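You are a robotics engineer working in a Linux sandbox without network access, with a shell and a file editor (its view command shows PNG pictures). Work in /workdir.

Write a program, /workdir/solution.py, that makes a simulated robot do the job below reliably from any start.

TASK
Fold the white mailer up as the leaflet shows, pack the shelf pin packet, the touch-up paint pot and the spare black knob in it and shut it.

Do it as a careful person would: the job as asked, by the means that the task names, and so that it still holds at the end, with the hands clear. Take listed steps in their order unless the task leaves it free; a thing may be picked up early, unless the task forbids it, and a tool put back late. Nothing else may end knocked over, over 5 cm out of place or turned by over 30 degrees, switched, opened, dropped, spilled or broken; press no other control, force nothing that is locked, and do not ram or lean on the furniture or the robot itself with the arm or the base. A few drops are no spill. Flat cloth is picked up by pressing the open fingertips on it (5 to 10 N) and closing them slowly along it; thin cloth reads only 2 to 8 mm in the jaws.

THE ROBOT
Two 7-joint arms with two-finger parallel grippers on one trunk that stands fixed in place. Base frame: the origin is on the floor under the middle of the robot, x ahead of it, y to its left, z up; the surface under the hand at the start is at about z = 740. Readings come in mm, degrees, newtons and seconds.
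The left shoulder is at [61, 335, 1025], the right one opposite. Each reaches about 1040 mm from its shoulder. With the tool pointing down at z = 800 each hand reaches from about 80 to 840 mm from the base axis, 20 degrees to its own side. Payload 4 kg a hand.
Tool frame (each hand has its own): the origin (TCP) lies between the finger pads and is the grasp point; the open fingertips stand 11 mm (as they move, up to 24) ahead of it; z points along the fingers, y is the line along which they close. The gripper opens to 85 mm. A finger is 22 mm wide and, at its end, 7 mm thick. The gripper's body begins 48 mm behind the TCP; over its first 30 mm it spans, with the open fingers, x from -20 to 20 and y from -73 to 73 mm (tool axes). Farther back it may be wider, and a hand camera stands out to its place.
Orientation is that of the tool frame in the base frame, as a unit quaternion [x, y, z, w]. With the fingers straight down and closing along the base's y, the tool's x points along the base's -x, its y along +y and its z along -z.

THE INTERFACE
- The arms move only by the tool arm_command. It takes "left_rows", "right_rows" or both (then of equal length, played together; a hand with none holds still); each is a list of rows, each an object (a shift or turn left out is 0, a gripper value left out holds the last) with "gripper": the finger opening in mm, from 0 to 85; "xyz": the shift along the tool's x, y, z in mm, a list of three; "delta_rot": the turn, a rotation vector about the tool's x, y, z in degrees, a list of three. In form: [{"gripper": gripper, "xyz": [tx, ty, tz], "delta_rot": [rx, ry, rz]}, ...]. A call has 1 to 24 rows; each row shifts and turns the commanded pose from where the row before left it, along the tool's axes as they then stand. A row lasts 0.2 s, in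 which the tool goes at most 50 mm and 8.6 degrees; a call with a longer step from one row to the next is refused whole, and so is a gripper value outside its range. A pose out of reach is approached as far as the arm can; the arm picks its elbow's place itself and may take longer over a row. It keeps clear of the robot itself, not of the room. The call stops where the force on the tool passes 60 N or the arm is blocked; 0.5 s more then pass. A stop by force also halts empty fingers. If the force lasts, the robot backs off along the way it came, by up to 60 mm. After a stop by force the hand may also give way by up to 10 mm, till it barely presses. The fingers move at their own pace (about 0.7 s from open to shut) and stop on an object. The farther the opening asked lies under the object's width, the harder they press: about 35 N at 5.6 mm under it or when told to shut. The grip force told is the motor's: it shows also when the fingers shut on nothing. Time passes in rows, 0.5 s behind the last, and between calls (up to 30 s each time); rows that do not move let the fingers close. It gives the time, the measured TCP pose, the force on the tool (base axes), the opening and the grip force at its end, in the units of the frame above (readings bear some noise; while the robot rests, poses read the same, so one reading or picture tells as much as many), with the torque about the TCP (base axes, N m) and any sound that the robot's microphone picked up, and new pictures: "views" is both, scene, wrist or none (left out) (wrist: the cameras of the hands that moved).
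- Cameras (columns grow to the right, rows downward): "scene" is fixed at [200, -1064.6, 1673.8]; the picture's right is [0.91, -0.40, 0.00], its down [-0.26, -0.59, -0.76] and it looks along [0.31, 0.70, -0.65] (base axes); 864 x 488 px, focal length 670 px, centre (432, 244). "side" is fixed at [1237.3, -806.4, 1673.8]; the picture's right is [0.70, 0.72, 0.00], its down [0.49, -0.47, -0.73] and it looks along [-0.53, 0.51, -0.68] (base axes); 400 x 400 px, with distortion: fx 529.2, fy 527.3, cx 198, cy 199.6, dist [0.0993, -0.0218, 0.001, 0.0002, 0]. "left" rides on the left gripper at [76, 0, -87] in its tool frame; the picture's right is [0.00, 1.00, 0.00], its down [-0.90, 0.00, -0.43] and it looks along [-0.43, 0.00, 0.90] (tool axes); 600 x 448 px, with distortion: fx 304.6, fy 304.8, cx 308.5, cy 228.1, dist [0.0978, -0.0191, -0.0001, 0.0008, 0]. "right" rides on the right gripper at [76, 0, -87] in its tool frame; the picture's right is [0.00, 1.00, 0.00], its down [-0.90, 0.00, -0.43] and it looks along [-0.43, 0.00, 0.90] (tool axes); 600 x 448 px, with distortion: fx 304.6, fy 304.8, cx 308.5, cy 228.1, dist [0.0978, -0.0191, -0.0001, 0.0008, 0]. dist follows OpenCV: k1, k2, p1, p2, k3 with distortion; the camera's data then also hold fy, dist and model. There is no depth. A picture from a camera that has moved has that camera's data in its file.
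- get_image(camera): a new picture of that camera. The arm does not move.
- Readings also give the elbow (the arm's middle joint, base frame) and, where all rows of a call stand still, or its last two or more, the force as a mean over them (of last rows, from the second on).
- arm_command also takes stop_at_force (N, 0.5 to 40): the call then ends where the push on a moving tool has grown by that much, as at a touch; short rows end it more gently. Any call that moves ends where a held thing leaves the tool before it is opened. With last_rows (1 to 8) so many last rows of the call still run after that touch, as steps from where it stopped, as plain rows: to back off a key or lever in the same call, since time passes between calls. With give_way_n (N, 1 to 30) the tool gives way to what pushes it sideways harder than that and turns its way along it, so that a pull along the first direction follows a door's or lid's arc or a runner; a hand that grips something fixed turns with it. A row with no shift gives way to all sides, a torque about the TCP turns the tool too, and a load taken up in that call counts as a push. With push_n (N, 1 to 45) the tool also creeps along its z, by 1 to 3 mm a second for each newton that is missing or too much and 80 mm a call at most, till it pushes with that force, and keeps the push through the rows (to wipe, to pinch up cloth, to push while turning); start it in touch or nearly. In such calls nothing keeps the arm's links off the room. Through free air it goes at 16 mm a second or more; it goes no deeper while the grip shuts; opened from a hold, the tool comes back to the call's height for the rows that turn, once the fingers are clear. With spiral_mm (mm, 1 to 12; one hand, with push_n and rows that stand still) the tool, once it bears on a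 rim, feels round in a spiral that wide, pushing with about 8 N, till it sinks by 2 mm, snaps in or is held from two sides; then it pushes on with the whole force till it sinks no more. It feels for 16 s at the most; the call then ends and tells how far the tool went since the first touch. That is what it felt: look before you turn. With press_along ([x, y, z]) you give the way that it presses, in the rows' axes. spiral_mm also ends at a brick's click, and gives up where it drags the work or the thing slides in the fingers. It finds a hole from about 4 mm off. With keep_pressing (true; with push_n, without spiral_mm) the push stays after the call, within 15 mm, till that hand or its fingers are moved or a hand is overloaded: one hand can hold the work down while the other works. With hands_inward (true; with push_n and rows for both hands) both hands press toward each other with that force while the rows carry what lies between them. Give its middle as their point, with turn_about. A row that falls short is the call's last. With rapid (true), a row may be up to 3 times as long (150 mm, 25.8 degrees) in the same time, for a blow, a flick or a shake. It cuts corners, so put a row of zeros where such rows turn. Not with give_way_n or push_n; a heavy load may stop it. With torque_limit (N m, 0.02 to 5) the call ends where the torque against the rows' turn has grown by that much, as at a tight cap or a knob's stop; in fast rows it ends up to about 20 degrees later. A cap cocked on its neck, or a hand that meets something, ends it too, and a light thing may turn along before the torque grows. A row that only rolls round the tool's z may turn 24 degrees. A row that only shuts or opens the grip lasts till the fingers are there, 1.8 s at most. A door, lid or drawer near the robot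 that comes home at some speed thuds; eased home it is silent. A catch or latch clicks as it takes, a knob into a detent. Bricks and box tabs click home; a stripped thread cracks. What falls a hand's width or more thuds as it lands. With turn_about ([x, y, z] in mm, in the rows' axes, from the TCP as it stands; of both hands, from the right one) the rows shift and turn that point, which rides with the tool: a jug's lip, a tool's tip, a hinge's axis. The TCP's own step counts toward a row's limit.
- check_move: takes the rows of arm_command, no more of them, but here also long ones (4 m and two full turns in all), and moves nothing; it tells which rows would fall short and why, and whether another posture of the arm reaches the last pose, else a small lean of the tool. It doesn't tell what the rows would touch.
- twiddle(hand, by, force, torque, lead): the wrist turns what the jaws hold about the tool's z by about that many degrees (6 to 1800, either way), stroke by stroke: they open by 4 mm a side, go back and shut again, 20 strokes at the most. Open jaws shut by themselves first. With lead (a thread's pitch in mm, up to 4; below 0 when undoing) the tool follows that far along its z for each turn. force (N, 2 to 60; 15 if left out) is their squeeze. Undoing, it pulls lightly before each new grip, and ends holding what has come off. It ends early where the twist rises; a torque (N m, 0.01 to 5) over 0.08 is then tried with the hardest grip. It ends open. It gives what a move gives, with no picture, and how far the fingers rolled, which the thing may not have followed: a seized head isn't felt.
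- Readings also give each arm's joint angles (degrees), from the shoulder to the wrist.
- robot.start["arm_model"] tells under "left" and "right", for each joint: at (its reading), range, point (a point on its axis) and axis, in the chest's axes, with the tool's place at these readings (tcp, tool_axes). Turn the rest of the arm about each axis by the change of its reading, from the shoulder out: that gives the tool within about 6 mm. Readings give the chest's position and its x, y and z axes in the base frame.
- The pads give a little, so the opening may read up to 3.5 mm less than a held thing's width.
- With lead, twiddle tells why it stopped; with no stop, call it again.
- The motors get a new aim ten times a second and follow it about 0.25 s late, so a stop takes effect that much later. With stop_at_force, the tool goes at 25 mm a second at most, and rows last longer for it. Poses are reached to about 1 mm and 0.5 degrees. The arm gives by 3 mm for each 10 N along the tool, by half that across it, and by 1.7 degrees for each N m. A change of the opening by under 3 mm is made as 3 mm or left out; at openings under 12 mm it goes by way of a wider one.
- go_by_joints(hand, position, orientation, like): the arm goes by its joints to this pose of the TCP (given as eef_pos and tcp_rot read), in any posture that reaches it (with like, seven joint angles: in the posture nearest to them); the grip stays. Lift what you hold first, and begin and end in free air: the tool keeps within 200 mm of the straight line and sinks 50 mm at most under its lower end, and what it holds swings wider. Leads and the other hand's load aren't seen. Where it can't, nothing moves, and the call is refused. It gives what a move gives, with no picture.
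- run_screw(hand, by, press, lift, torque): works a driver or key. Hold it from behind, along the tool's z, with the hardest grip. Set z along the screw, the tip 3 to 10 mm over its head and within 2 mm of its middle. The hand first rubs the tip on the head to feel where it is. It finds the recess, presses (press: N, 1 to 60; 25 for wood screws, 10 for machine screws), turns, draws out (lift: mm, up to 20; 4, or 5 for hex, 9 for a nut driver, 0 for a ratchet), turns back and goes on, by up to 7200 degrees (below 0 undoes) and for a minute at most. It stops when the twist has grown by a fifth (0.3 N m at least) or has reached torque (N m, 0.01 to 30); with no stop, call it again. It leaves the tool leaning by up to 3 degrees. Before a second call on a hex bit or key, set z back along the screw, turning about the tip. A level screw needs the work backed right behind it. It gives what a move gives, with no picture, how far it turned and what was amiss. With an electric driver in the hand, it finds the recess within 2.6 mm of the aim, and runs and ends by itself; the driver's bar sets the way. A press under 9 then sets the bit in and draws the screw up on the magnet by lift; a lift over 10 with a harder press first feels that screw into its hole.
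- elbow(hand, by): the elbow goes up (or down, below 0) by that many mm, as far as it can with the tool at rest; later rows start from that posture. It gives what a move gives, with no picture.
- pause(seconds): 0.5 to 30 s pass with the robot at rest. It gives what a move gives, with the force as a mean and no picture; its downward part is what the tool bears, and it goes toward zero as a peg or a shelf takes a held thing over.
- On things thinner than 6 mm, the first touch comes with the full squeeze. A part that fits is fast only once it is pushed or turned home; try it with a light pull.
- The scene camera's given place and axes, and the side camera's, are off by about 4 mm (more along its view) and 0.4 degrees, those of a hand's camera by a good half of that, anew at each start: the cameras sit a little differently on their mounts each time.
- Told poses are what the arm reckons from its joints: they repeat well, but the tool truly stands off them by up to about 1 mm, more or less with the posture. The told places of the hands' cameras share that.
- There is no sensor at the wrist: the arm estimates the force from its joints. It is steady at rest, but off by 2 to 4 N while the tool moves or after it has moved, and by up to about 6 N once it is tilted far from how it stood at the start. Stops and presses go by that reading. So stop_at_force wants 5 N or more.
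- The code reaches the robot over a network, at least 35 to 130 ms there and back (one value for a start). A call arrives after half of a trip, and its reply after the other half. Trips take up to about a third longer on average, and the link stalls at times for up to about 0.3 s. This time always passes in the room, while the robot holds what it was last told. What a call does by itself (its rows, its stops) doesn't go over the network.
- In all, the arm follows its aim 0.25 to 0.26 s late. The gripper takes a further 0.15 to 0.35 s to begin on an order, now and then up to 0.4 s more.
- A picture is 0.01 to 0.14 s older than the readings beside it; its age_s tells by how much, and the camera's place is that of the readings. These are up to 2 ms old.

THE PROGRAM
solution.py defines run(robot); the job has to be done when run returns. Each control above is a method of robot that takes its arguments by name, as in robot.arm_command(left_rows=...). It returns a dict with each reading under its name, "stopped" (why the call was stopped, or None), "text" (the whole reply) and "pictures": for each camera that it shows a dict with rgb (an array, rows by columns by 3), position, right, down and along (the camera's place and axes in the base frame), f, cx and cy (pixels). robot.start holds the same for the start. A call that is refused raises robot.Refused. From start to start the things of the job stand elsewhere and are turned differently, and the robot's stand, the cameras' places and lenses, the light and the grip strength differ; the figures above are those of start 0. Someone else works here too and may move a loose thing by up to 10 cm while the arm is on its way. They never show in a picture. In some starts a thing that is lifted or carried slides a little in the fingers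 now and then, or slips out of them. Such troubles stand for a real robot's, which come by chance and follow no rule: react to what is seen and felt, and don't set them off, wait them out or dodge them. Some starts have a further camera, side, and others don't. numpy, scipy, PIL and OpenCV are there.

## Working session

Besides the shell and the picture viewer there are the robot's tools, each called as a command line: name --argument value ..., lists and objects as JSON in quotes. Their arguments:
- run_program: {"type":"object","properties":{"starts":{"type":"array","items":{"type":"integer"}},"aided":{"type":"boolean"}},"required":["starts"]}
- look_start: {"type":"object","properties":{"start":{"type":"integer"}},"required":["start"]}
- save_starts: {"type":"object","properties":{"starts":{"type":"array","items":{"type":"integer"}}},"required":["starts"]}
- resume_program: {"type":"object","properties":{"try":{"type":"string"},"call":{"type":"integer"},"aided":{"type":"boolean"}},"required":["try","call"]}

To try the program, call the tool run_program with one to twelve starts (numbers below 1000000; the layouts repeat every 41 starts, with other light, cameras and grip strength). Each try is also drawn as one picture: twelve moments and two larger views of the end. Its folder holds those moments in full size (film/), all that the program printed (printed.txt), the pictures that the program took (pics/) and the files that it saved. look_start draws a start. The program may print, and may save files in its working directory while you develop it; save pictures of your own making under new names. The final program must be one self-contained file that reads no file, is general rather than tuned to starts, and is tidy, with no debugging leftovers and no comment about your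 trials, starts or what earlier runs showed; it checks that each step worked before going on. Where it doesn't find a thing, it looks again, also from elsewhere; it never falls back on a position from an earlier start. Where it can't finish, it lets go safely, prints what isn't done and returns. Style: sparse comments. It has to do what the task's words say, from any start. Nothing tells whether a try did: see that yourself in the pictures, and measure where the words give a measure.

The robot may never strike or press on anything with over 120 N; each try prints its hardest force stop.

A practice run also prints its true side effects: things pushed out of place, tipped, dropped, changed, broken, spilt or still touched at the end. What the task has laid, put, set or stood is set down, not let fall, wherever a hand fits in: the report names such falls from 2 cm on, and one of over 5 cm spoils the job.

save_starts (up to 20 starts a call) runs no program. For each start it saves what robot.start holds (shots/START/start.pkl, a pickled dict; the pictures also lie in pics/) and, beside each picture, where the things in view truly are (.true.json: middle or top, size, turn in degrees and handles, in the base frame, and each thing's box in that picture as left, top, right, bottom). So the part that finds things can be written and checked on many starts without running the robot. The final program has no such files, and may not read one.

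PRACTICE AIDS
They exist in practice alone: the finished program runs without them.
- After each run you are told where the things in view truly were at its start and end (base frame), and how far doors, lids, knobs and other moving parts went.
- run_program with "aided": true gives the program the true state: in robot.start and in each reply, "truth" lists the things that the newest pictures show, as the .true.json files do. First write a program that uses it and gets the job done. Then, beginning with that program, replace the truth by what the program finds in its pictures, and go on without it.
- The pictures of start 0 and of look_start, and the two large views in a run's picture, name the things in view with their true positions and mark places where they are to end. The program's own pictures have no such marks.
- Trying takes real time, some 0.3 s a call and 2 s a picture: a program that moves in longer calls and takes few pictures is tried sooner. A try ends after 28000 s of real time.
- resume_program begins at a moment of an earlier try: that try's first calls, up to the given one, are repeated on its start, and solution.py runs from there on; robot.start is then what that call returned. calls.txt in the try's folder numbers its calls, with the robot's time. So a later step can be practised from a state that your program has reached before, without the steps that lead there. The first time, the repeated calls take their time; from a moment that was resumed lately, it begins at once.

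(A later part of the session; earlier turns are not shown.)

```bash
cd /workdir && cat src/i_pack.py src/k_job.py src/l_run.py
```

```text
# How each thing is held: the hand's lean, the height of the hold and its depth on the pads.
HOLDS = {PACKET: (25, 11.5, 5), POT: (12, 20, 8), KNOB: (12, 20, 8)}
# Places in the box that the hand can reach between the lid's wings.
SLOTS = np.array([(1, 24, 3), (-25, -22, 3), (26, -22, 3)])
FLOOR = np.stack([*np.meshgrid(np.arange(-76, 77), np.arange(-50, 51)), np.full((101, 153), 22)], -1)


def hand_points(opening):
    """Points on the outside of the hand (tool frame)."""
    half = opening / 2
    sections = [(0, -11, 11, half + 11), (22, -11, 11, half + 13), (48, -18, 18, half + 32), (89, -20, 20, 75),
                (107, -55, 100, 45), (145, -55, 100, 45), (230, -50, 50, 50)]
    return np.array([(x, y, fingertip(opening) - back) for back, low, high, wide in sections
                     for x in np.linspace(low, high, 4) for y in np.linspace(-wide, wide, 7)])


class Hold:
    """A way for the left hand to hold a thing."""

    def __init__(self, name, width, lean):
        self.name, self.width, self.lean = name, width, lean
        self.opening = width + 24

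    def spot(self, place, bearing, up=0, grip=None):
        _, height, depth = HOLDS[self.name]
        point = vec(0, 0, fingertip(self.width) - depth)
        return Spot(place + (height + up) * UP, aim(bearing, bearing, self.lean), point, grip)


class Pack(Fold):
    load, floor, taken = None, None, np.zeros(FLOOR.shape[:2], bool)

    def turn_box(self):
        """Turns the box by its lid till its front faces the things."""
        near = self.table.near
        wishes = (near + 110, near + 130, 600), (-330, -120, -70), [(patch(-150, 150, -140, 60), 1, 0)]
        frames = self.router().way(self.box, 180, wishes)

        def at(frame, z=158, grip=None):
            return frame.spot([0, 57.5, z], aim(180), TIP, grip)

        self.travel({'left': self.aside('left')})
        self.travel({'right': at(self.box, 270, 50)})
        self.go('right', at(self.box, 240))
        self.go('right', at(self.box), step=15)
        self.pinch('right', at(self.box))
        self.box = frames[-1]
        self.go('right', *map(at, frames), step=15, swing=5, carrying=True)
        self.go('right', at(self.box, grip=24))
        self.go('right', at(self.box, 260), step=20)

    def look_inside(self):
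        """Returns where the floor of the box has changed since it was last looked at."""
        view = self.inspect('left')
        before, self.floor = self.floor, np.log(view.read(view.rgb, view.project(self.box.out(FLOOR))) + 0.03)
        change = self.floor - (self.floor if before is None else before)
        return ndimage.binary_opening(abs(change - np.median(change, (0, 1))).max(2) > 0.2, iterations=6)

    def free_slot(self):
        return min(SLOTS, key=lambda slot: max(self.taken[np.hypot(*(FLOOR - slot).T[:2]).T < 24].sum(), 200))

    def outside(self):
        return [name for name in SOLIDS if name not in self.packed]

    def seek(self, name):
        """Looks where the thing was last seen, then farther round."""
        last = [(self.things[name].origin, 330)] if name in self.things else []
        views = []
        for place, height in last + [(vec(x, y, TABLE), 450) for y in (120, -120) for x in (500, 720)]:
            views.append(self.look('left', place, height * UP))
            found = find_things(views[-2:], self.outside(), self.mailer(), self.table)
            self.things.update({other: frame for other, frame in found.items() if other == name or other not in self.things
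                                or np.linalg.norm(frame.origin - self.things[other].origin) < 130})
            if name in found:
                return
        raise Failed(f'the {name} was not found')

    def room(self, hold, place, bearing):
        """How far the hand keeps from the box, the leaflet and the other things, and from the end of its reach."""
        spot = hold.spot(place, bearing)
        points = spot.place_of(hand_points(hold.opening))
        x, y, z = self.box.into(points).T
        gaps = [np.max([abs(x) - 92, abs(y) - 62, z - np.where(y > -5, 230, 65)], 0),
                self.table.at(self.table.standing, points)]
        for other in self.outside():
            if other != hold.name and other in self.things:
                gaps.append(np.maximum(np.hypot(*(points - self.things[other].origin).T[:2]) - RADIUS[other], z - 32))
        arm = np.linalg.norm(stretch('left', spot))
        return min(np.min(gaps), REACH + 22 - arm, arm - 270)

    def choose_hold(self, name):
        """The roomiest hold; a thing too far off for the usual lean gets a flatter one."""
        frame, usual = self.things[name], HOLDS[name][0]
        if name == PACKET:
            ways = [(frame.yaw + 90 * k, (36, 52)[k % 2]) for k in range(4)]
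        else:
            ways = [(bearing, 2 * RADIUS[name]) for bearing in range(0, 360, 15)]

        def merit(option):
            hold, bearing = option
            roll = unwound('left', aim(bearing))[0]
            return min(self.room(hold, frame.origin, bearing), 20) - 0.01 * abs(roll - 450) - 0.6 * (hold.lean - usual)

        return max(((Hold(name, width, lean), bearing) for bearing, width in ways for lean in (usual, 38)), key=merit)

    def hover(self, name):
        """Brings the open hand over the thing, and follows it if it has been moved."""
        for _ in range(4):
            self.seek(name)
            for _ in range(3):
                (hold, bearing), last = self.choose_hold(name), self.things[name]
                self.travel({'left': hold.spot(last.origin, bearing, 70, hold.opening)})
                view = self.view('left')
                frame, quality = match_thing([view], [likeness(view, name, view.cover(self.mailer()))], name, last)
                if quality < 0.55:
                    break
                self.things[name] = frame
                swing = wrap(4 * (frame.yaw - last.yaw)) / 4
                if np.linalg.norm(frame.origin - last.origin) < 8 and abs(swing) < 10:
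                    return hold, bearing + swing
        raise Failed(f'the {name} did not stay in view')

    def pick(self, name):
        hold, bearing = self.hover(name)
        place = self.things[name].origin
        self.go('left', hold.spot(place, bearing, 36))
        if self.go('left', hold.spot(place, bearing), step=5, stop_at_force=14):
            raise Failed(f'the fingers landed on something beside the {name}')
        self.go('left', hold.spot(place, bearing, grip=hold.width - 8))
        if self.arms.width('left') < hold.width - 6.5:
            self.go('left', hold.spot(place, bearing, grip=0))
        if self.arms.width('left') < 15:
            raise Failed(f'the {name} is not between the fingers')
        self.load = hold, place, bearing
        self.go('left', hold.spot(place, bearing, 15), hold.spot(place, bearing, 36), step=8, carrying=True)

    def set_down(self, place, bearing, up):
        """Carries the load at this height to a place, lowers it and lets go."""
        hold, width = self.load[0], self.arms.width('left')
        self.go('left', hold.spot(place, bearing, up), step=20, swing=6, carrying=True)
        self.go('left', hold.spot(place, bearing, -1), step=5, stop_at_force=10, carrying=True)
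        self.load = None
        self.go('left', self.arms.shifted('left', 0, width + 10))
        self.go('left', self.arms.shifted('left', UP * 25), self.arms.shifted('left', UP * 90), step=12)

    def stow(self, name):
        self.pick(name)
        hold, place, bearing = self.load
        if hold.lean != HOLDS[name][0]:
            nearer = [place + (SHOULDER['left'] - place) * (1, 1, 0) * 0.2 + 30 * k * EY for k in (0, -1, 1, -2, 2, -3, 3)]
            inside = partial(self.table.at, self.table.inside)
            place = max(nearer, key=lambda p: min(self.room(hold, p, bearing), 30, inside([p])[0] - 20))
            self.things[name] = Frame(*place, 0)
            self.set_down(place, bearing, 36)
            return self.stow(name)
        porch, front = self.box.out([0, -125, 0]), self.box.yaw - 90
        self.go('left', hold.spot(porch, bearing, 36), hold.spot(porch, bearing, 76), hold.spot(porch, front, 76),
                step=20, swing=6, carrying=True)
        self.set_down(self.box.out(self.free_slot()), front, 73)
        self.go('left', hold.spot(porch, front, 130))


class Job(Shut):
    def __init__(self, robot):
        super().__init__(robot)
        self.troubles = Failed, robot.Refused

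    def retreat(self):
        """Puts back what is carried, lets go of the card and takes both hands away."""
        for hand in HANDS:
            self.arms.adopt(hand)
        if self.load and self.arms.width('left') > 15 and self.arms.now['left_gripper_force'] > 8:
            _, place, bearing = self.load
            with suppress(*self.troubles):
                self.lift('left', 30)
                self.set_down(place, bearing, 76)
        self.load = None
        for hand in HANDS:
            if self.arms.told(hand)[2] < TABLE + 240:
                with suppress(*self.troubles):
                    self.go(hand, self.arms.shifted(hand, 0, min(self.arms.width(hand) + 14, 85)))
                    back = self.arms.shifted(hand, -90 * matrix(self.arms.att[hand])[:, 2])
                    self.go(hand, reachable(hand, back), step=15)

    def stands(self, hand, panel, least, **where):
        self.inspect(hand, [panel], **where)
        return self.folds[panel] >= least

    def is_locked(self, hand):
        side = SIDE[hand]
        wall = [(part, side) for part in SIDE_WALL]
        self.inspect(hand, wall)
        angle = self.folds[wall[0]]
        self.folds.update(dict.fromkeys(wall, 90 if angle > 72 else 52 if angle > 22 else 0))
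        if angle <= 72:
            self.tabs[side] = 0
        return self.tabs[side] >= 2

    def is_turned(self):
        self.look_inside()
        return abs(wrap(self.box.yaw - 180)) < 15

    def is_packed(self, name):
        changed = self.look_inside()
        if changed.sum() > 0.45 * math.pi * RADIUS[name] ** 2:
            self.taken = self.taken | changed
            self.packed.add(name)
        return name in self.packed

    def is_shut(self):
        look = partial(self.stands, 'right', 'lid', 86, also=[(0, 150, 330)])
        if look():
            return True
        self.folds['tuck'] = min(self.folds['tuck'], 48)
        return look()

    def steps(self):
        """What is to be done, the action, and its check."""
        yield ('raise the front wall', self.front_wall,
               partial(self.stands, 'right', 'front', 68, y=70, also=[(0, -60, 400)]))
        yield 'raise the back wall', self.back_wall, partial(self.stands, 'left', 'back', 75)
        for hand in ('right', 'left'):
            yield f'lock the side wall on the {hand}', partial(self.side, hand), partial(self.is_locked, hand)
        for hand in ('left', 'right'):
            yield (f'fold the lid wing on the {hand}', partial(self.wing, hand),
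                   partial(self.stands, hand, ('wing', SIDE[hand]), 75))
        yield 'turn the box', self.turn_box, self.is_turned
        for name in SOLIDS:
            yield f'pack the {name}', partial(self.stow, name), partial(self.is_packed, name)
        yield 'shut the lid', self.shut, self.is_shut

    def achieve(self, what, action, check):
        for _ in range(5):
            try:
                action()
            except self.troubles as trouble:
                print(f'While trying to {what}: {trouble}')
                self.retreat()
            self.settle(*HANDS)
            if check():
                return
        raise Failed(f'five tries to {what} did not hold')


def run(robot):
    job = Job(robot)
    steps = list(job.steps())
    try:
        job.settle(*HANDS)
        job.survey()
        while steps:
            job.achieve(*steps[0])
            steps.pop(0)
        print('The mailer is folded, packed and shut.')
    except Exception as trouble:
        print(f'Stopped: {trouble}. Not done:', ', '.join(step[0] for step in steps))
        job.retreat()
    with suppress(*job.troubles):
        job.settle(*HANDS)
```

```bash
cd /workdir && cat src/c_view.py src/d_mailer.py src/e_things.py src/j_shut.py; cat D B S R M
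```

```text
CAMERA = vec(76, 0, -87)
BROWN = vec(0.61, 0.47, 0.37)
OWN_HAND = np.array([(264, 246), (350, 246), (370, 317), (430, 319), (600, 422), (600, 448), (0, 448), (0, 424),
                     (183, 319), (246, 317)])


class View:
    """A wrist picture, with its colours scaled so that the table is always the same brown."""

    def __init__(self, hand, picture, arms, error, table):
        self.hand, self.error = hand, error
        self.position = np.array(picture['position'], float)
        self.axes = np.column_stack([picture[k] for k in ('right', 'down', 'along')]).astype(float)
        self.focal = vec(picture['f'], picture.get('fy', picture['f']))
        self.centre = vec(picture['cx'], picture['cy'])
        self.dist = np.array(picture.get('dist', [0] * 5), float)
        rgb = cv2.GaussianBlur(picture['rgb'].astype(np.float32), (0, 0), 0.7)
        self.seen = self.unhidden(rgb.shape[:2], arms)
        self.rgb = rgb * (BROWN / self.table_colour(rgb)).astype(np.float32)
        self.rate(table)

    def rate(self, table):
        """white is 1 on card and 0 on the table, in shade too. card is 1 for yes, -1 for no and 0 for unknown."""
        r, g, b = np.moveaxis(np.log(self.rgb + 0.02), -1, 0)
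        self.white = np.clip(1 - 2.1 * abs(r - b) - 4 * np.maximum(abs(g - 0.48 * r - 0.52 * b) - 0.05, 0), 0, 1)
        lit = np.clip(self.rgb.max(2) / 0.08 - 2, 0, 1)
        self.plain, cluttered = self.seen, 0
        if table:
            ground = self.ground()
            # The cloth's hem and checks would pass for card.
            self.white = np.where(table.at(table.cloth, ground) < 12, ndimage.grey_opening(self.white, 9), self.white)
            cluttered = table.at(table.standing, ground) < 26
            self.plain = self.seen * (table.at(table.inside, ground) > 6) * ~cluttered
        card = np.clip((self.white - np.where(self.plain, 0.38, 0.62)) / 0.15, -1, 1)
        self.card = np.minimum(card, lit * (1 - cluttered)) * self.seen

    def ground(self):
        """Where each pixel's ray meets the plane of the table."""
        pixels = np.indices(self.seen.shape)[::-1].reshape(2, -1).T
        flat = cv2.undistortPoints(((pixels - self.centre) / self.focal)[:, None], np.eye(3), self.dist)[:, 0]
        rays = np.column_stack([flat, np.ones(len(flat))]) @ self.axes.T
        ends = self.position + rays * (TABLE - self.position[2]) / np.minimum(rays[:, 2:], -0.01)
        return ends.reshape(*self.seen.shape, 3)

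    def table_colour(self, rgb):
        pixels = rgb[:320, 100:-100][self.seen[:320, 100:-100] > 0]
        r, g, b = pixels.T
        brown = pixels[(r > 1.18 * g) & (g > 1.12 * b) & (b > 0.4 * r) & (r > 50)]
        if len(brown) < 500:
            return BROWN * max(np.percentile(rgb, 97), 1)
        redness = brown[:, 0] / brown[:, 1]
        return np.median(brown[redness > np.percentile(redness, 85) - 0.08], 0)

    def unhidden(self, size, arms):
        mask = np.ones(size, np.uint8)
        apart = np.sign(OWN_HAND[:, :1] - 304) * (1.2, 0) * max(arms.width(self.hand) - SHUT, 0)
        cv2.fillPoly(mask, [(OWN_HAND + apart).astype(np.int32)], 0)
        other = OTHER[self.hand]
        joints = [arms.where(other, vec(x, 0, z)) for x, z in ((0, 15), (0, -45), (25, -130), (0, -310))]
        joints.append(arms.now[other + '_elbow'])
        steps = np.linspace(0, 4, 50)
        balls = np.column_stack([np.interp(steps, range(5), c) for c in np.array(joints).T])
        depths = (balls - self.position) @ self.axes[:, 2]
        for uv, depth, radius in zip(self.project(balls), depths, np.interp(steps, range(5), [25, 80, 95, 65, 70])):
            if depth > radius:
                cv2.circle(mask, tuple(int(c) for c in uv), int(self.focal[0] * radius / depth), 0, -1)
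        return mask

    def project(self, points, error=None):
        error = self.error[self.hand] if error is None else error
        local = ((np.asarray(points, float) - self.position) @ self.axes - error[:3]) @ turn(error[3:], 1)
        x, y = np.moveaxis(local[..., :2] / np.maximum(local[..., 2:], 1), -1, 0)
        k1, k2, p1, p2, k3 = self.dist
        r2 = np.minimum(x * x + y * y, 2.5)
        k = 1 + r2 * (k1 + r2 * (k2 + r2 * k3))
        x, y = np.clip(x, -3, 3), np.clip(y, -3, 3)
        bent = [x * k + 2 * p1 * x * y + p2 * (r2 + 2 * x * x), y * k + p1 * (r2 + 2 * y * y) + 2 * p2 * x * y]
        return self.centre + self.focal * np.stack(bent, -1)

    def read(self, image, uv):
        uv = np.asarray(uv, np.float32)
        shaped = uv if uv.ndim == 3 else uv[None]
        out = cv2.remap(image.astype(np.float32), shaped[..., 0], shaped[..., 1], cv2.INTER_LINEAR)
        return out if uv.ndim == 3 else out[0]

    def cover(self, solids):
        """The pixels that these convex solids hide."""
        mask, pixels = np.zeros_like(self.seen), np.round(self.project(np.vstack(solids)) * 16).astype(np.int32)
        for corners in np.split(pixels, np.cumsum([len(solid) for solid in solids[:-1]], dtype=int)):
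            cv2.fillConvexPoly(mask, cv2.convexHull(corners), 1, shift=4)
        return mask

    def edges(self, uv, normals, reach):
        """For each point, how far along its normal the white falls most steeply, and by how much."""
        steps = np.arange(-reach - 2, reach + 2.1, 0.5)
        line = uv[:, None] + normals[:, None] * steps[:, None]
        profile = self.read(self.white, line)
        fall = profile[:, :-4] - profile[:, 4:]
        steps, row = steps[2:-2], np.arange(len(uv))
        best = np.argmax((fall * (1 - 0.4 * (steps / reach) ** 2))[:, 2:-2], 1) + 2
        near = best[:, None] + np.arange(-2, 3)
        weight = np.maximum(fall[row[:, None], near] - 0.5 * fall[row, best][:, None], 1e-9)
        clear = self.read(self.seen, line).min(1) > 0.99
        return (steps[near] * weight).sum(1) / weight.sum(1), fall[row, best] * clear


def whole(*half):
    return list(half) + [(-x, y) for x, y in half[::-1]]


def die_cut():
    """Each panel of the flat mailer: its parent, a point of its crease, the way it points from there, its outline."""
    cut = {'base': (None, (0, 0), (0, 1), whole((88.3, -56.5), (88.3, 56.5))),
           'front': ('base', (0, -56.5), (0, -1), whole((85, -115), (85, -56.5))),
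           'back': ('base', (0, 56.5), (0, 1), whole((85, 56.5), (85, 115))),
           'lid': ('back', (0, 115.6), (0, 1), whole((77, 115), (77, 225.2))),
           'tuck': ('lid', (0, 225.2), (0, 1), whole((73, 225.2), (73, 256), (70, 267), (62, 275), (51, 278)))}
    for side in (1, -1):
        def add(name, parent, crease, *outline):
            cut[name] = (parent, (side * crease, 0), (side, 0), [(side * x, y) for x, y in outline])

        add(('outer', side), 'base', 88.3, (88.3, -57.5), (147.4, -57.5), (147.4, 57.5), (88.3, 57.5))
        add(('top', side), ('outer', side), 147.4, (147.4, -53.5), (154.1, -53.5), (154.1, 53.5), (147.4, 53.5))
        add(('inner', side), ('top', side), 154.1, (154.1, -53), (211, -50.5), (211, 50.5), (154.1, 53))
        add(('wing', side), 'lid', 77, (77, 116), (92, 121), (104, 131), (116, 146), (127, 164), (127, 201), (77, 218))
        for end, wall in ((-1, 'front'), (1, 'back')):
            add(('ear', side, end), wall, 85,
                *[(x, end * y) for x, y in ((85, 59), (137, 59), (137, 97), (112, 111), (85, 112.5))])
    return {name: (parent, vec(*crease, 1.5), np.cross(vec(*way, 0), UP), np.array([(x, y, 1.5) for x, y in outline]))
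            for name, (parent, crease, way, outline) in cut.items()}


PANELS = die_cut()
SIDE_WALL = ('outer', 'top', 'inner')
GLARE = 0.9


def rim(corners, spacing=6):
    """Points along an outline, clear of its corners, with the outline's direction at each."""
    points, ways = [], []
    for a, b in zip(corners, np.roll(corners, -1, 0)):
        length = np.linalg.norm(b - a)
        n = int(length / spacing)
        points += [a + (b - a) * (k + 1) / (n + 1) for k in range(n)]
        ways += [(b - a) / length] * n
    return np.array(points), np.array(ways)


RIMS = {name: rim(panel[3]) for name, panel in PANELS.items()}


def panel_poses(frame, folds):
    poses = {None: (frame.axes, frame.origin)}
    for name, (parent, crease, axis, _) in PANELS.items():
        R, t = poses[parent]
        if folds.get(name):
            bend = turn(axis, folds[name])
            R, t = R @ bend, t + R @ (crease - bend @ crease)
        poses[name] = R, t
    return poses


def slabs(frame, folds):
    poses = panel_poses(frame, folds)
    return [np.vstack([panel[3] + 1.5 * UP, panel[3] - 1.5 * UP]) @ poses[name][0].T + poses[name][1]
            for name, panel in PANELS.items()]


def faces(view, frame, folds):
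    """The side of each panel that is turned to the camera. Only that is white; the cut edges are brown."""
    poses, out = panel_poses(frame, folds), {}
    for name, panel in PANELS.items():
        R, t = poses[name]
        up = 1.5 * UP * np.sign((view.position - t - R @ panel[3][0]) @ R[:, 2])
        out[name] = (panel[3] + up) @ R.T + t, up, R, t
    return out


def shape(view, frame, folds):
    return view.cover([face[0] for face in faces(view, frame, folds).values()])


def silhouette(view, frame, folds):
    """Points of the card that bound its picture: by panel, with their pixels and outward normals."""
    cover, points, pixels, normals = shape(view, frame, folds), {}, [], []
    for name, (_, up, R, t) in faces(view, frame, folds).items():
        middle, ways = RIMS[name]
        centre = view.project((middle + up) @ R.T + t)
        along = view.project((middle + up + ways) @ R.T + t) - centre
        normal = along[:, ::-1] * (1, -1) / np.linalg.norm(along, axis=1, keepdims=True)
        ahead, behind = (view.read(cover, centre + d * normal) for d in (2, -3))
        normal *= np.where(ahead > behind, -1, 1)[:, None]
        outside, inside, beyond = (view.read(cover, centre + d * normal) for d in (2, -3, 5))
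        # An upright outer face is lit by the table, and takes on its colour.
        dim = up[2] < 0 and (R @ up)[2] < 0.7
        keep = (inside > 0.95) & (outside + beyond < 0.05) & (np.linalg.norm(along, axis=1) > 0.25) & (not dim)
        points[name] = (middle + up)[keep]
        pixels.append(centre[keep])
        normals.append(normal[keep])
    return points, np.vstack(pixels), np.vstack(normals)


def fit_mailer(views, frame, folds, loose=(), calibrate=False):
    """Fits the outline to edges in the views. Returns the frame, the folds and the share of the outline met."""
    error = views[0].error
    hands = sorted({view.hand for view in views})
    prior = [vec(*frame.origin[:2], frame.yaw), [folds[name] for name in loose], np.full(len(hands), GLARE)]
    spread = [(50, 50, 20), [4] * len(loose), [0.3] * len(hands)]
    if calibrate:
        prior.append(np.zeros(6 * len(hands)))
        spread.append((1.5, 1.5, 2, 0.2, 0.2, 0.2) * len(hands))
    cuts, prior, spread = np.cumsum([len(p) for p in prior[:3]]), np.concatenate(prior), np.concatenate(spread)

    def unpack(p):
        place, angles, glare, errors = np.split(p, cuts)
        errors = dict(zip(hands, errors.reshape(-1, 6))) if calibrate else error
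        angles = {**folds, **dict(zip(loose, angles))}
        return Frame(*place[:2], TABLE, place[2]), angles, dict(zip(hands, glare)), errors

    def misses(p, marks):
        place, angles, glare, errors = unpack(p)
        poses, out = panel_poses(place, angles), []
        for view, points, pixels, normals, good in marks:
            world = np.vstack([q @ poses[name][0].T + poses[name][1] for name, q in points.items()])
            out.append((((view.project(world, errors[view.hand]) - pixels) * normals).sum(1) + glare[view.hand])[good])
        return np.concatenate(out)

    def softened(p, marks, scale):
        miss = misses(p, marks)
        return np.concatenate([np.sign(miss) * scale * np.sqrt(np.log1p((miss / scale) ** 2)), (p - prior) / spread])

    p = prior
    for reach in (9, 6, 4, 3):
        place, angles, _, errors = unpack(p)
        error.update(errors)
        marks, total = [], 0
        for view in views:
            points, pixels, normals = silhouette(view, place, angles)
            if len(pixels):
                shift, fall = view.edges(pixels, normals, reach)
                plain = view.read(view.plain, pixels + 5 * normals) > 0.99
                marks.append((view, points, pixels + shift[:, None] * normals, normals, plain & (fall > 0.15)))
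                total += np.count_nonzero(plain)
        if sum(mark[4].sum() for mark in marks) < 25:
            return frame, folds, 0
        p = optimize.least_squares(softened, p, x_scale=np.minimum(spread, 2), args=(marks, reach / 4), max_nfev=10).x
    place, angles, _, errors = unpack(p)
    error.update(errors)
    return place, angles, np.count_nonzero(abs(misses(p, marks)) < 2) / total


def search_mailer(views, folds, around, radius, yaws):
    """The frame near a place where the low parts of the mailer match the views best."""
    cell, half = 4, 110
    steps = np.arange(-half - radius // cell, half + radius // cell + 1) * cell
    x, y = np.meshgrid(steps, steps)
    table = np.stack([x, y, 0 * x], -1) + around
    maps = [view.read(view.card, view.project(table)) for view in views]
    best = (-np.inf, None)
    for yaw in yaws:
        solids, score = slabs(Frame(*around, yaw), folds), 0
        for view, seen in zip(views, maps):
            low, high = np.zeros((2, 2 * half + 1, 2 * half + 1), np.uint8)
            for corners in solids:
                rays = corners - view.position
                cast = view.position + rays * ((around[2] - view.position[2]) / rays[:, 2:]) - around
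                outline = cv2.convexHull(np.round(cast[:, :2] / cell + half).astype(np.int32))
                cv2.fillConvexPoly(low if corners[:, 2].max() < TABLE + 80 else high, outline, 1)
            ring = (cv2.dilate(low, np.ones((9, 9), np.uint8)) * (1 - low)
                    * (1 - cv2.dilate(high, np.ones((7, 7), np.uint8))))
            weights = low / low.sum() - ring / max(ring.sum(), 1)
            score = score + cv2.matchTemplate(seen, weights.astype(np.float32), cv2.TM_CCORR)
        _, top, _, (i, j) = cv2.minMaxLoc(score)
        if top > best[0]:
            best = (top, Frame(*table[j + half, i + half], yaw))
    return best[1]


def gauge(views, frame, folds, names, angles):
    """The folds with these panels at the angle that matches the views best; where that cannot be seen, unchanged."""
    def score(trial):
        change = abs(trial[names[0]] - folds[names[0]])
        return sum((view.card * shape(view, frame, trial)).sum() for view in views) - 2 * change

    return max([folds] + [{**folds, **dict.fromkeys(names, angle)} for angle in angles], key=score)


def locate_mailer(views, frame, folds, doubtful, radius, swing):
    """The mailer's frame near the one given, its folds, and the share of its outline that the views bear out."""
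    locked = [side for side in (1, -1) if folds['inner', side] == 90]
    fixed = [('ear', side, end) for side in locked for end in (1, -1)] + ['front', 'back'] * (len(locked) == 2)
    lean = [] if folds['back'] < 45 else ['lid'] if locked else ['back']
    loose = [name for name in folds if name in lean or folds[name] and name not in fixed and name[0] not in SIDE_WALL]

    def refine(place):
        seen = folds
        for name in lean:
            seen = gauge(views, place, seen, [name], folds[name] + np.arange(-15, 16, 3))
        for names in doubtful:
            seen = gauge(views, place, seen, names, range(-20 if names[0][0] == 'ear' else 0, 91, 5))
        return fit_mailer(views, place, seen, loose)

    fits, seen = [refine(frame)], folds
    for _ in range(3):
        last = frame
        fits.append(refine(search_mailer(views, seen, frame.origin, radius, frame.yaw + np.arange(-swing, swing + 1, 4))))
        (frame, seen, _), radius, swing = fits[-1], 24, 8
        if np.linalg.norm(frame.origin - last.origin) < 5:
            break
    return max(fits, key=lambda fit: fit[2])


PACKET, POT, KNOB = 'shelf pin packet', 'paint pot', 'black knob'


def rings(*levels):
    return np.array([radius * heading(a) + z * UP for radius, z in levels for a in range(0, 360, 20)])


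SOLIDS = {PACKET: np.array([(x, y, z) for x in (-26, 26) for y in (-18, 18) for z in (0, 20)], float),
          POT: rings((17, 0), (18, 30)), KNOB: rings((10, 0), (15, 17), (15, 25))}
RADIUS = {PACKET: 30, POT: 18, KNOB: 15}


def likeness(view, name, hidden):
    """From -1 to 1: yellow for the packet, colourless for the other two."""
    r, g, b = np.moveaxis(view.rgb, -1, 0)
    if name == PACKET:
        like = np.minimum((g - 1.27 * b) / (g + 0.1) / 0.1 - 2, (r - 0.75 * g) / 0.05)
    else:
        like = 3 - (np.maximum(r, g) - b) / (r + b + 0.15) / 0.035
    return np.clip(like, -1, 1) * view.seen * (1 - hidden)


def match_thing(views, likes, name, frame):
    """Slides the thing to where it covers most of its colour. Returns its frame and how well it fits, up to 1."""
    def tally(place, margin=0):
        solid = Frame(*place[:2], TABLE, place[2]).out(SOLIDS[name])
        covers = [view.cover([solid]) for view in views]
        if margin:
            covers = [cv2.dilate(c, np.ones((margin, margin), np.uint8)) - c for c in covers]
        return sum(cv2.mean(like, c)[0] * cv2.countNonZero(c) for like, c in zip(likes, covers)), covers

    place = vec(*frame.origin[:2], frame.yaw)
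    ways = np.diag([1, 1, 3])[:3 if name == PACKET else 2]
    if name == PACKET:
        place = max((vec(*place[:2], yaw) for yaw in range(0, 180, 15)), key=lambda p: tally(p)[0])
    best = tally(place)[0]
    for step in (4, 4, 2, 2, 1, 1, 0.5):
        for trial in np.vstack([ways, -ways]) * step:
            score = tally(place + trial)[0]
            if score > best:
                best, place = score, place + trial
    means = []
    for margin in (0, 9):
        score, covers = tally(place, margin)
        area = sum(cv2.mean(abs(like), c)[0] * cv2.countNonZero(c) for like, c in zip(likes, covers))
        means.append(score / max(area, 150))
    return Frame(*place[:2], TABLE, place[2]), (means[0] - means[1]) / 2


def find_things(views, names, mailer, table):
    """The frames of those of the named things that the views show on the table."""
    hidden = [cv2.dilate(view.cover(mailer), np.ones((5, 5), np.uint8)) for view in views]
    found = {}
    for kind in ([n for n in names if n == PACKET], [n for n in names if n != PACKET]):
        if not kind:
            continue
        likes = [likeness(view, kind[0], h) for view, h in zip(views, hidden)]
        seen = sum(view.read(like, view.project(table.cells + 18 * UP)) for view, like in zip(views, likes))
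        size = RADIUS[kind[-1]] / table.cell
        score = cv2.GaussianBlur(seen, (0, 0), 0.5 * size) - cv2.GaussianBlur(seen, (0, 0), 1.4 * size)
        score *= (table.inside > 0) & (table.cloth > 0) & (table.standing > 0)
        fits = []
        for _ in range(len(kind) + 3):
            _, top, _, (i, j) = cv2.minMaxLoc(score)
            cv2.circle(score, (i, j), int(1.8 * size), 0, -1)
            if top > 0.25:
                fits += [(*match_thing(views, likes, name, Frame(*table.cells[j, i], 0)), name) for name in kind]
        for frame, quality, name in sorted(fits, key=lambda fit: -fit[1]):
            apart = all(np.linalg.norm(frame.origin - other.origin) > 25 for other in found.values())
            if quality > 0.55 and apart and name not in found and table.at(table.standing, [frame.origin])[0] > 12:
                found[name] = frame
    return found


class Table:
    """Distance maps of the table top: inward from its rim, and outward from cloth and from what stands on it."""
    cell = 4

    def __init__(self, views, mailer):
        y, x = np.meshgrid(np.arange(-760, 480, self.cell), np.arange(200, 1000, self.cell))
        self.cells = np.stack([x, y, 0 * x + TABLE], -1).astype(float)
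        brown, green, card, seen = np.zeros((4, *x.shape))
        for view in views:
            r, g, b = np.moveaxis(view.rgb + 0.01, -1, 0)
            uv = view.project(self.cells)
            bare = view.seen * (1 - view.cover(mailer))
            brown += view.read(bare * (abs(r / g - 1.31) < 0.08) * (abs(g / b - 1.28) < 0.12) * (r > 0.3), uv)
            green += self.green(view, mailer)
            card += view.read(view.seen - bare, uv)
            seen += view.read(bare, uv)
        top = self.hull(ndimage.binary_opening(brown > np.maximum(0.5, 0.4 * seen), iterations=3))
        cloth = self.hull(green > 0)
        self.inside = -self.distance(top)
        self.near = np.percentile([x[column, 0].min() for column in top.T if column.any()], 30)
        beyond = (self.inside < 0) & (x > self.near + 330)
        taken = (self.inside > 0) & (brown < 0.5) & (card < 0.5) & (x > self.near + 330) | beyond
        self.cloth = self.distance(cloth)
        self.standing = self.distance(ndimage.binary_opening(taken & ~cloth, iterations=9))

    def green(self, view, mailer):
        r, g, b = np.moveaxis(view.rgb + 0.01, -1, 0)
        green = view.read(view.seen * (1 - view.cover(mailer)) * (g > 1.12 * r) * (g > b), view.project(self.cells))
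        return ndimage.binary_opening(ndimage.binary_closing(green > 0.5, iterations=2), iterations=3)

    def follow_cloth(self, view, mailer):
        self.cloth = self.distance((self.cloth < 0) | self.green(view, mailer) & (self.cloth < 100))

    @staticmethod
    def hull(mask):
        parts, _ = ndimage.label(mask)
        sizes = np.bincount(parts.ravel())
        points = np.argwhere(mask & (sizes[parts] > 250))[:, ::-1]
        out = np.zeros(mask.shape, np.uint8)
        if len(points):
            cv2.fillConvexPoly(out, cv2.convexHull(points.astype(np.int32)), 1)
        return out > 0

    def distance(self, mask):
        if not mask.any():
            return np.full(mask.shape, 1000.0)
        return self.cell * (ndimage.distance_transform_edt(~mask) - ndimage.distance_transform_edt(mask))

    def at(self, field, points):
        index = (np.asarray(points)[..., :2] - self.cells[0, 0, :2]) / self.cell
        return ndimage.map_coordinates(field, np.moveaxis(index, -1, 0), order=1, mode='nearest')


def on_tuck(lid, tuck, along, off=0):
    """Y and Z of a point on the tuck flap, at these folds of lid and flap."""
    return (56.5 - 109.6 * sind(lid) - along * sind(lid + tuck) + off * cosd(lid + tuck),
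            60.6 + 109.6 * cosd(lid) + along * cosd(lid + tuck) + off * sind(lid + tuck))


class Shut(Pack):
    def backstop(self):
        """The open right hand pushes the box square and within the left hand's reach, and stays against its back."""
        x, y, _ = self.box.origin
        end = Frame(x, max(-80, 392 - math.sqrt(635 ** 2 - (x - 61) ** 2), y + 10), TABLE, 180)
        start, att, point = Frame(x, y, TABLE, 180), aim(90, 90, 42), vec(-11, 0, fingertip(76))
        self.travel({'right': start.spot([0, 190, 240], att, point, 76), 'left': self.aside('left')})
        self.go('right', start.spot([0, 90, 42], att, point))
        self.go('right', end.spot([0, 58, 42], att, point), step=8)
        self.box = end

    def crease_tuck(self):
        def at(tuck, along=14, grip=None):
            return self.box.spot([0, *on_tuck(0, tuck, along)], aim(180, 270, tuck), TIP, grip)

        self.travel({'left': at(0, 95, 50)})
        self.go('left', at(0), step=10)
        self.pinch('left', at(0))
        self.go('left', *[at(tuck) for tuck in np.linspace(0, 80, 17)], carrying=True)
        self.folds['tuck'] = 44
        self.arms.wait(7)
        self.go('left', at(62), at(44), carrying=True)
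        self.go('left', at(44, grip=30))
        self.go('left', at(44, 90), step=15)

    def tuck_in(self):
        """One finger steers the flap behind the front wall while the other presses the lid down."""
        S, opening, lean = self.box.spot, 43, 15
        att, point = aim(180, 270, lean), vec(0, -opening / 2, fingertip(opening))

        def at(lid, tuck, along, clear=0):
            y, z = on_tuck(lid, tuck, along, 1.5 + max(0, 7.5 * cosd(lid + tuck - lean)) + clear)
            return S([0, y + np.interp(tuck, [50, 110], [0, 8]), z], att, point, opening)

        lid = min(self.folds['lid'], 50)
        self.travel({'left': at(lid, 44, 28, 40)})
        self.folds.update(lid=90, tuck=90)
        stages = [stage for stage in ((4, 58, 28), (14, 68, 29), (28, 76, 30), (42, 86, 31)) if stage[0] > lid]
        self.go('left', *[at(*stage) for stage in [(lid, 44, 28)] + stages], step=6)
        stages = (52, 105, 32), (57, 118, 31), (63, 118, 29), (69, 113, 26), (75, 105, 22)
        self.ease('left', *[at(*stage) for stage in stages], step=4, force=20)
        self.go('left', S([0, -57, 63], att, point), step=3)
        self.lift('left', 40)
        self.go('left', S([0, -40, 110], aim(180), grip=SHUT))
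        self.go('left', S([0, -40, 57], aim(180)), step=5)
        self.arms.wait(3)
        self.lift('left', 100)

    def shut(self):
        self.backstop()
        if self.folds['tuck'] < 25:
            self.crease_tuck()
        self.tuck_in()
        self.go('right', self.arms.shifted('right', -30 * EY), self.arms.shifted('right', vec(0, -90, 90)), step=15)
#!/bin/sh
cd /workdir; printf '%s\n' "import sys; sys.path.insert(0,'/workdir'); import dev" "def run(robot):" "    ${1:-dev.AIDED=1; dev.watch(); dev.drive(robot)}" > solution.py
#!/bin/sh
# build the final solution
cd /workdir; cat src/[a-z]_*.py > solution.py; python tmp/lint.py; wc -l solution.py
#!/usr/bin/env python
import sys,glob,re,os
n=sys.argv[1] if len(sys.argv)>1 else sorted(os.listdir('/workdir/runs'))[-1][:3]
for d in sorted(glob.glob(f'/workdir/runs/{n}_*'),key=lambda d:int(d.split('start')[1])):
    L=open(d+'/log.txt').read().split('\n'); print('==',os.path.basename(d),'drags',sum('lay_out' in l for l in L),'changed',[int(l.split()[1]) for l in L if 'changed' in l])
    for l in L:
        m=re.search(r'q(\d\.\d+).*err \[(.*?)\]',l)
        if m:
            e=[abs(float(x)) for x in m[2].split()]
            odd=re.search(r'(front|back|lid|w[+-]|o[+-])=(\d+) \|',l)
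            if float(m[1])<0.75 or max(e[:2])>4 or e[2]>2 or 'NOT' in l or odd and int(odd[2])<80: print(l[:170])
        elif l.strip() and not re.search(r"lock_wall \['heard: click(, click)?'\]|changed|\{'|end box",l): print(l[:200])
#!/bin/sh
cd /workdir; PYTHONPATH=/workdir:$PYTHONPATH exec python "$@"
#!/usr/bin/env python
import sys,glob,os
from PIL import Image,ImageDraw
a=sys.argv[1:]; cols=3; sc=0.6; crop=None
while a and a[0].startswith('-') and a[0][1].isalpha():
    if a[0]=='-c': cols=int(a[1])
    if a[0]=='-s': sc=float(a[1])
    if a[0]=='-b': crop=tuple(map(int,a[1].split(',')))
    a=a[2:]
fs=[]
for p in a: fs+=sorted(glob.glob(p))
ims=[Image.open(f).convert('RGB') for f in fs]
if crop: ims=[i.crop(crop) for i in ims]
ims=[i.resize((int(i.width*sc),int(i.height*sc)),Image.LANCZOS) for i in ims]
w=max(i.width for i in ims);h=max(i.height for i in ims)
M=Image.new('RGB',(w*min(cols,len(ims)),h*((len(ims)+cols-1)//cols)))
for k,(i,f) in enumerate(zip(ims,fs)):
    ImageDraw.Draw(i).text((2,2),f.replace('runs/','').replace('pics/','')[:-4],fill=(255,0,0)); M.paste(i,(k%cols*w,k//cols*h))
M.save('/workdir/tmp/m.png'); print(len(ims),M.size)
```

```bash
cd /workdir && ls; ls -d runs/* 2>/dev/null | tail -5; ls tries 2>/dev/null | tail -15; cat tmp/t27.py; cat ed.py; ls src
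```

```text
B
D
L
LL
M
P
R
S
__pycache__
dev.py
ed.py
fake.py
g.py
geo.py
kin.py
lib.py
maps.py
mont.py
pics
pv.py
rect.py
runs
shots
solution.py
src
start0
tab.py
tab2.py
tmp
runs/118_start36
runs/118_start37
runs/118_start38
runs/118_start39
runs/118_start40
import dev,pickle,builtins,glob,json,sys,os
from dev import *
from PIL import Image
sys.path.insert(0,'tmp'); from t24 import A
P=builtins.print
seen=pickle.load(open('tmp/surveys.pkl','rb'))
for s in range(24,31): seen[s]=sorted(glob.glob(f'runs/114_start{s}/state_*.pkl'))[0]
for s in range(31,41):
    d=f'runs/118_start{s}'; J=Job.__new__(Job); J.error={h:np.zeros(6) for h in HANDS}; J.box=J.table=None; J.things={}; J.packed=set(); J.folds=dict.fromkeys(PANELS,0); J.tabs={1:0,-1:0}
    fs=[f for f in sorted(glob.glob(d+'/pics/*.png')) if '000_' not in f]; it=iter(fs)
    def lr(looks):
        out=[]
        for l in looks:
            f=next(it); pic=json.load(open(f[:-3]+'json')); pic['rgb']=np.array(Image.open(f).convert('RGB')); assert l[0] in f
            out.append(View(l[0],pic,A(),J.error,J.table))
        return out
    J.look_round=lr; dev._sv(J); del J.look_round
    pickle.dump(J.__dict__,open(f'tmp/survey_{s}.pkl','wb')); seen[s]=f'tmp/survey_{s}.pkl'
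pickle.dump(seen,open('tmp/surveys.pkl','wb'))
for s,f in sorted(seen.items()):
    S=pickle.load(open(f,'rb')); T=S['table']; e=T.cells[T.inside>0][:,1].max(); b=S['box']
    pts=np.vstack(slabs(b,S['folds']))
    P(s,'near',int(T.near),'edge',int(e),'box',int(b.origin[0]),int(e-b.origin[1]),int(wrap(b.yaw)),'cloth',int(T.at(T.cloth,pts).min()),[(int(fr.origin[0]-T.near),int(e-fr.origin[1])) for fr in S['things'].values()])
def sub(f,a,b):
    f='/workdir/'+f; s=open(f).read(); assert s.count(a)==1,(f,a,s.count(a)); open(f,'w').write(s.replace(a,b))
def cut(f,a,b,new):
    f='/workdir/'+f; s=open(f).read(); i=s.index(a); j=s.index(b,i) if b else len(s); open(f,'w').write(s[:i]+new+s[j:])
import glob
F={x.split('/')[-1][0]:'src/'+x.split('/')[-1] for x in glob.glob('/workdir/src/?_*.py')}
a_geom.py
b_arms.py
c_view.py
d_mailer.py
e_things.py
f_route.py
g_bench.py
h_fold.py
i_pack.py
j_shut.py
k_job.py
l_run.py
```

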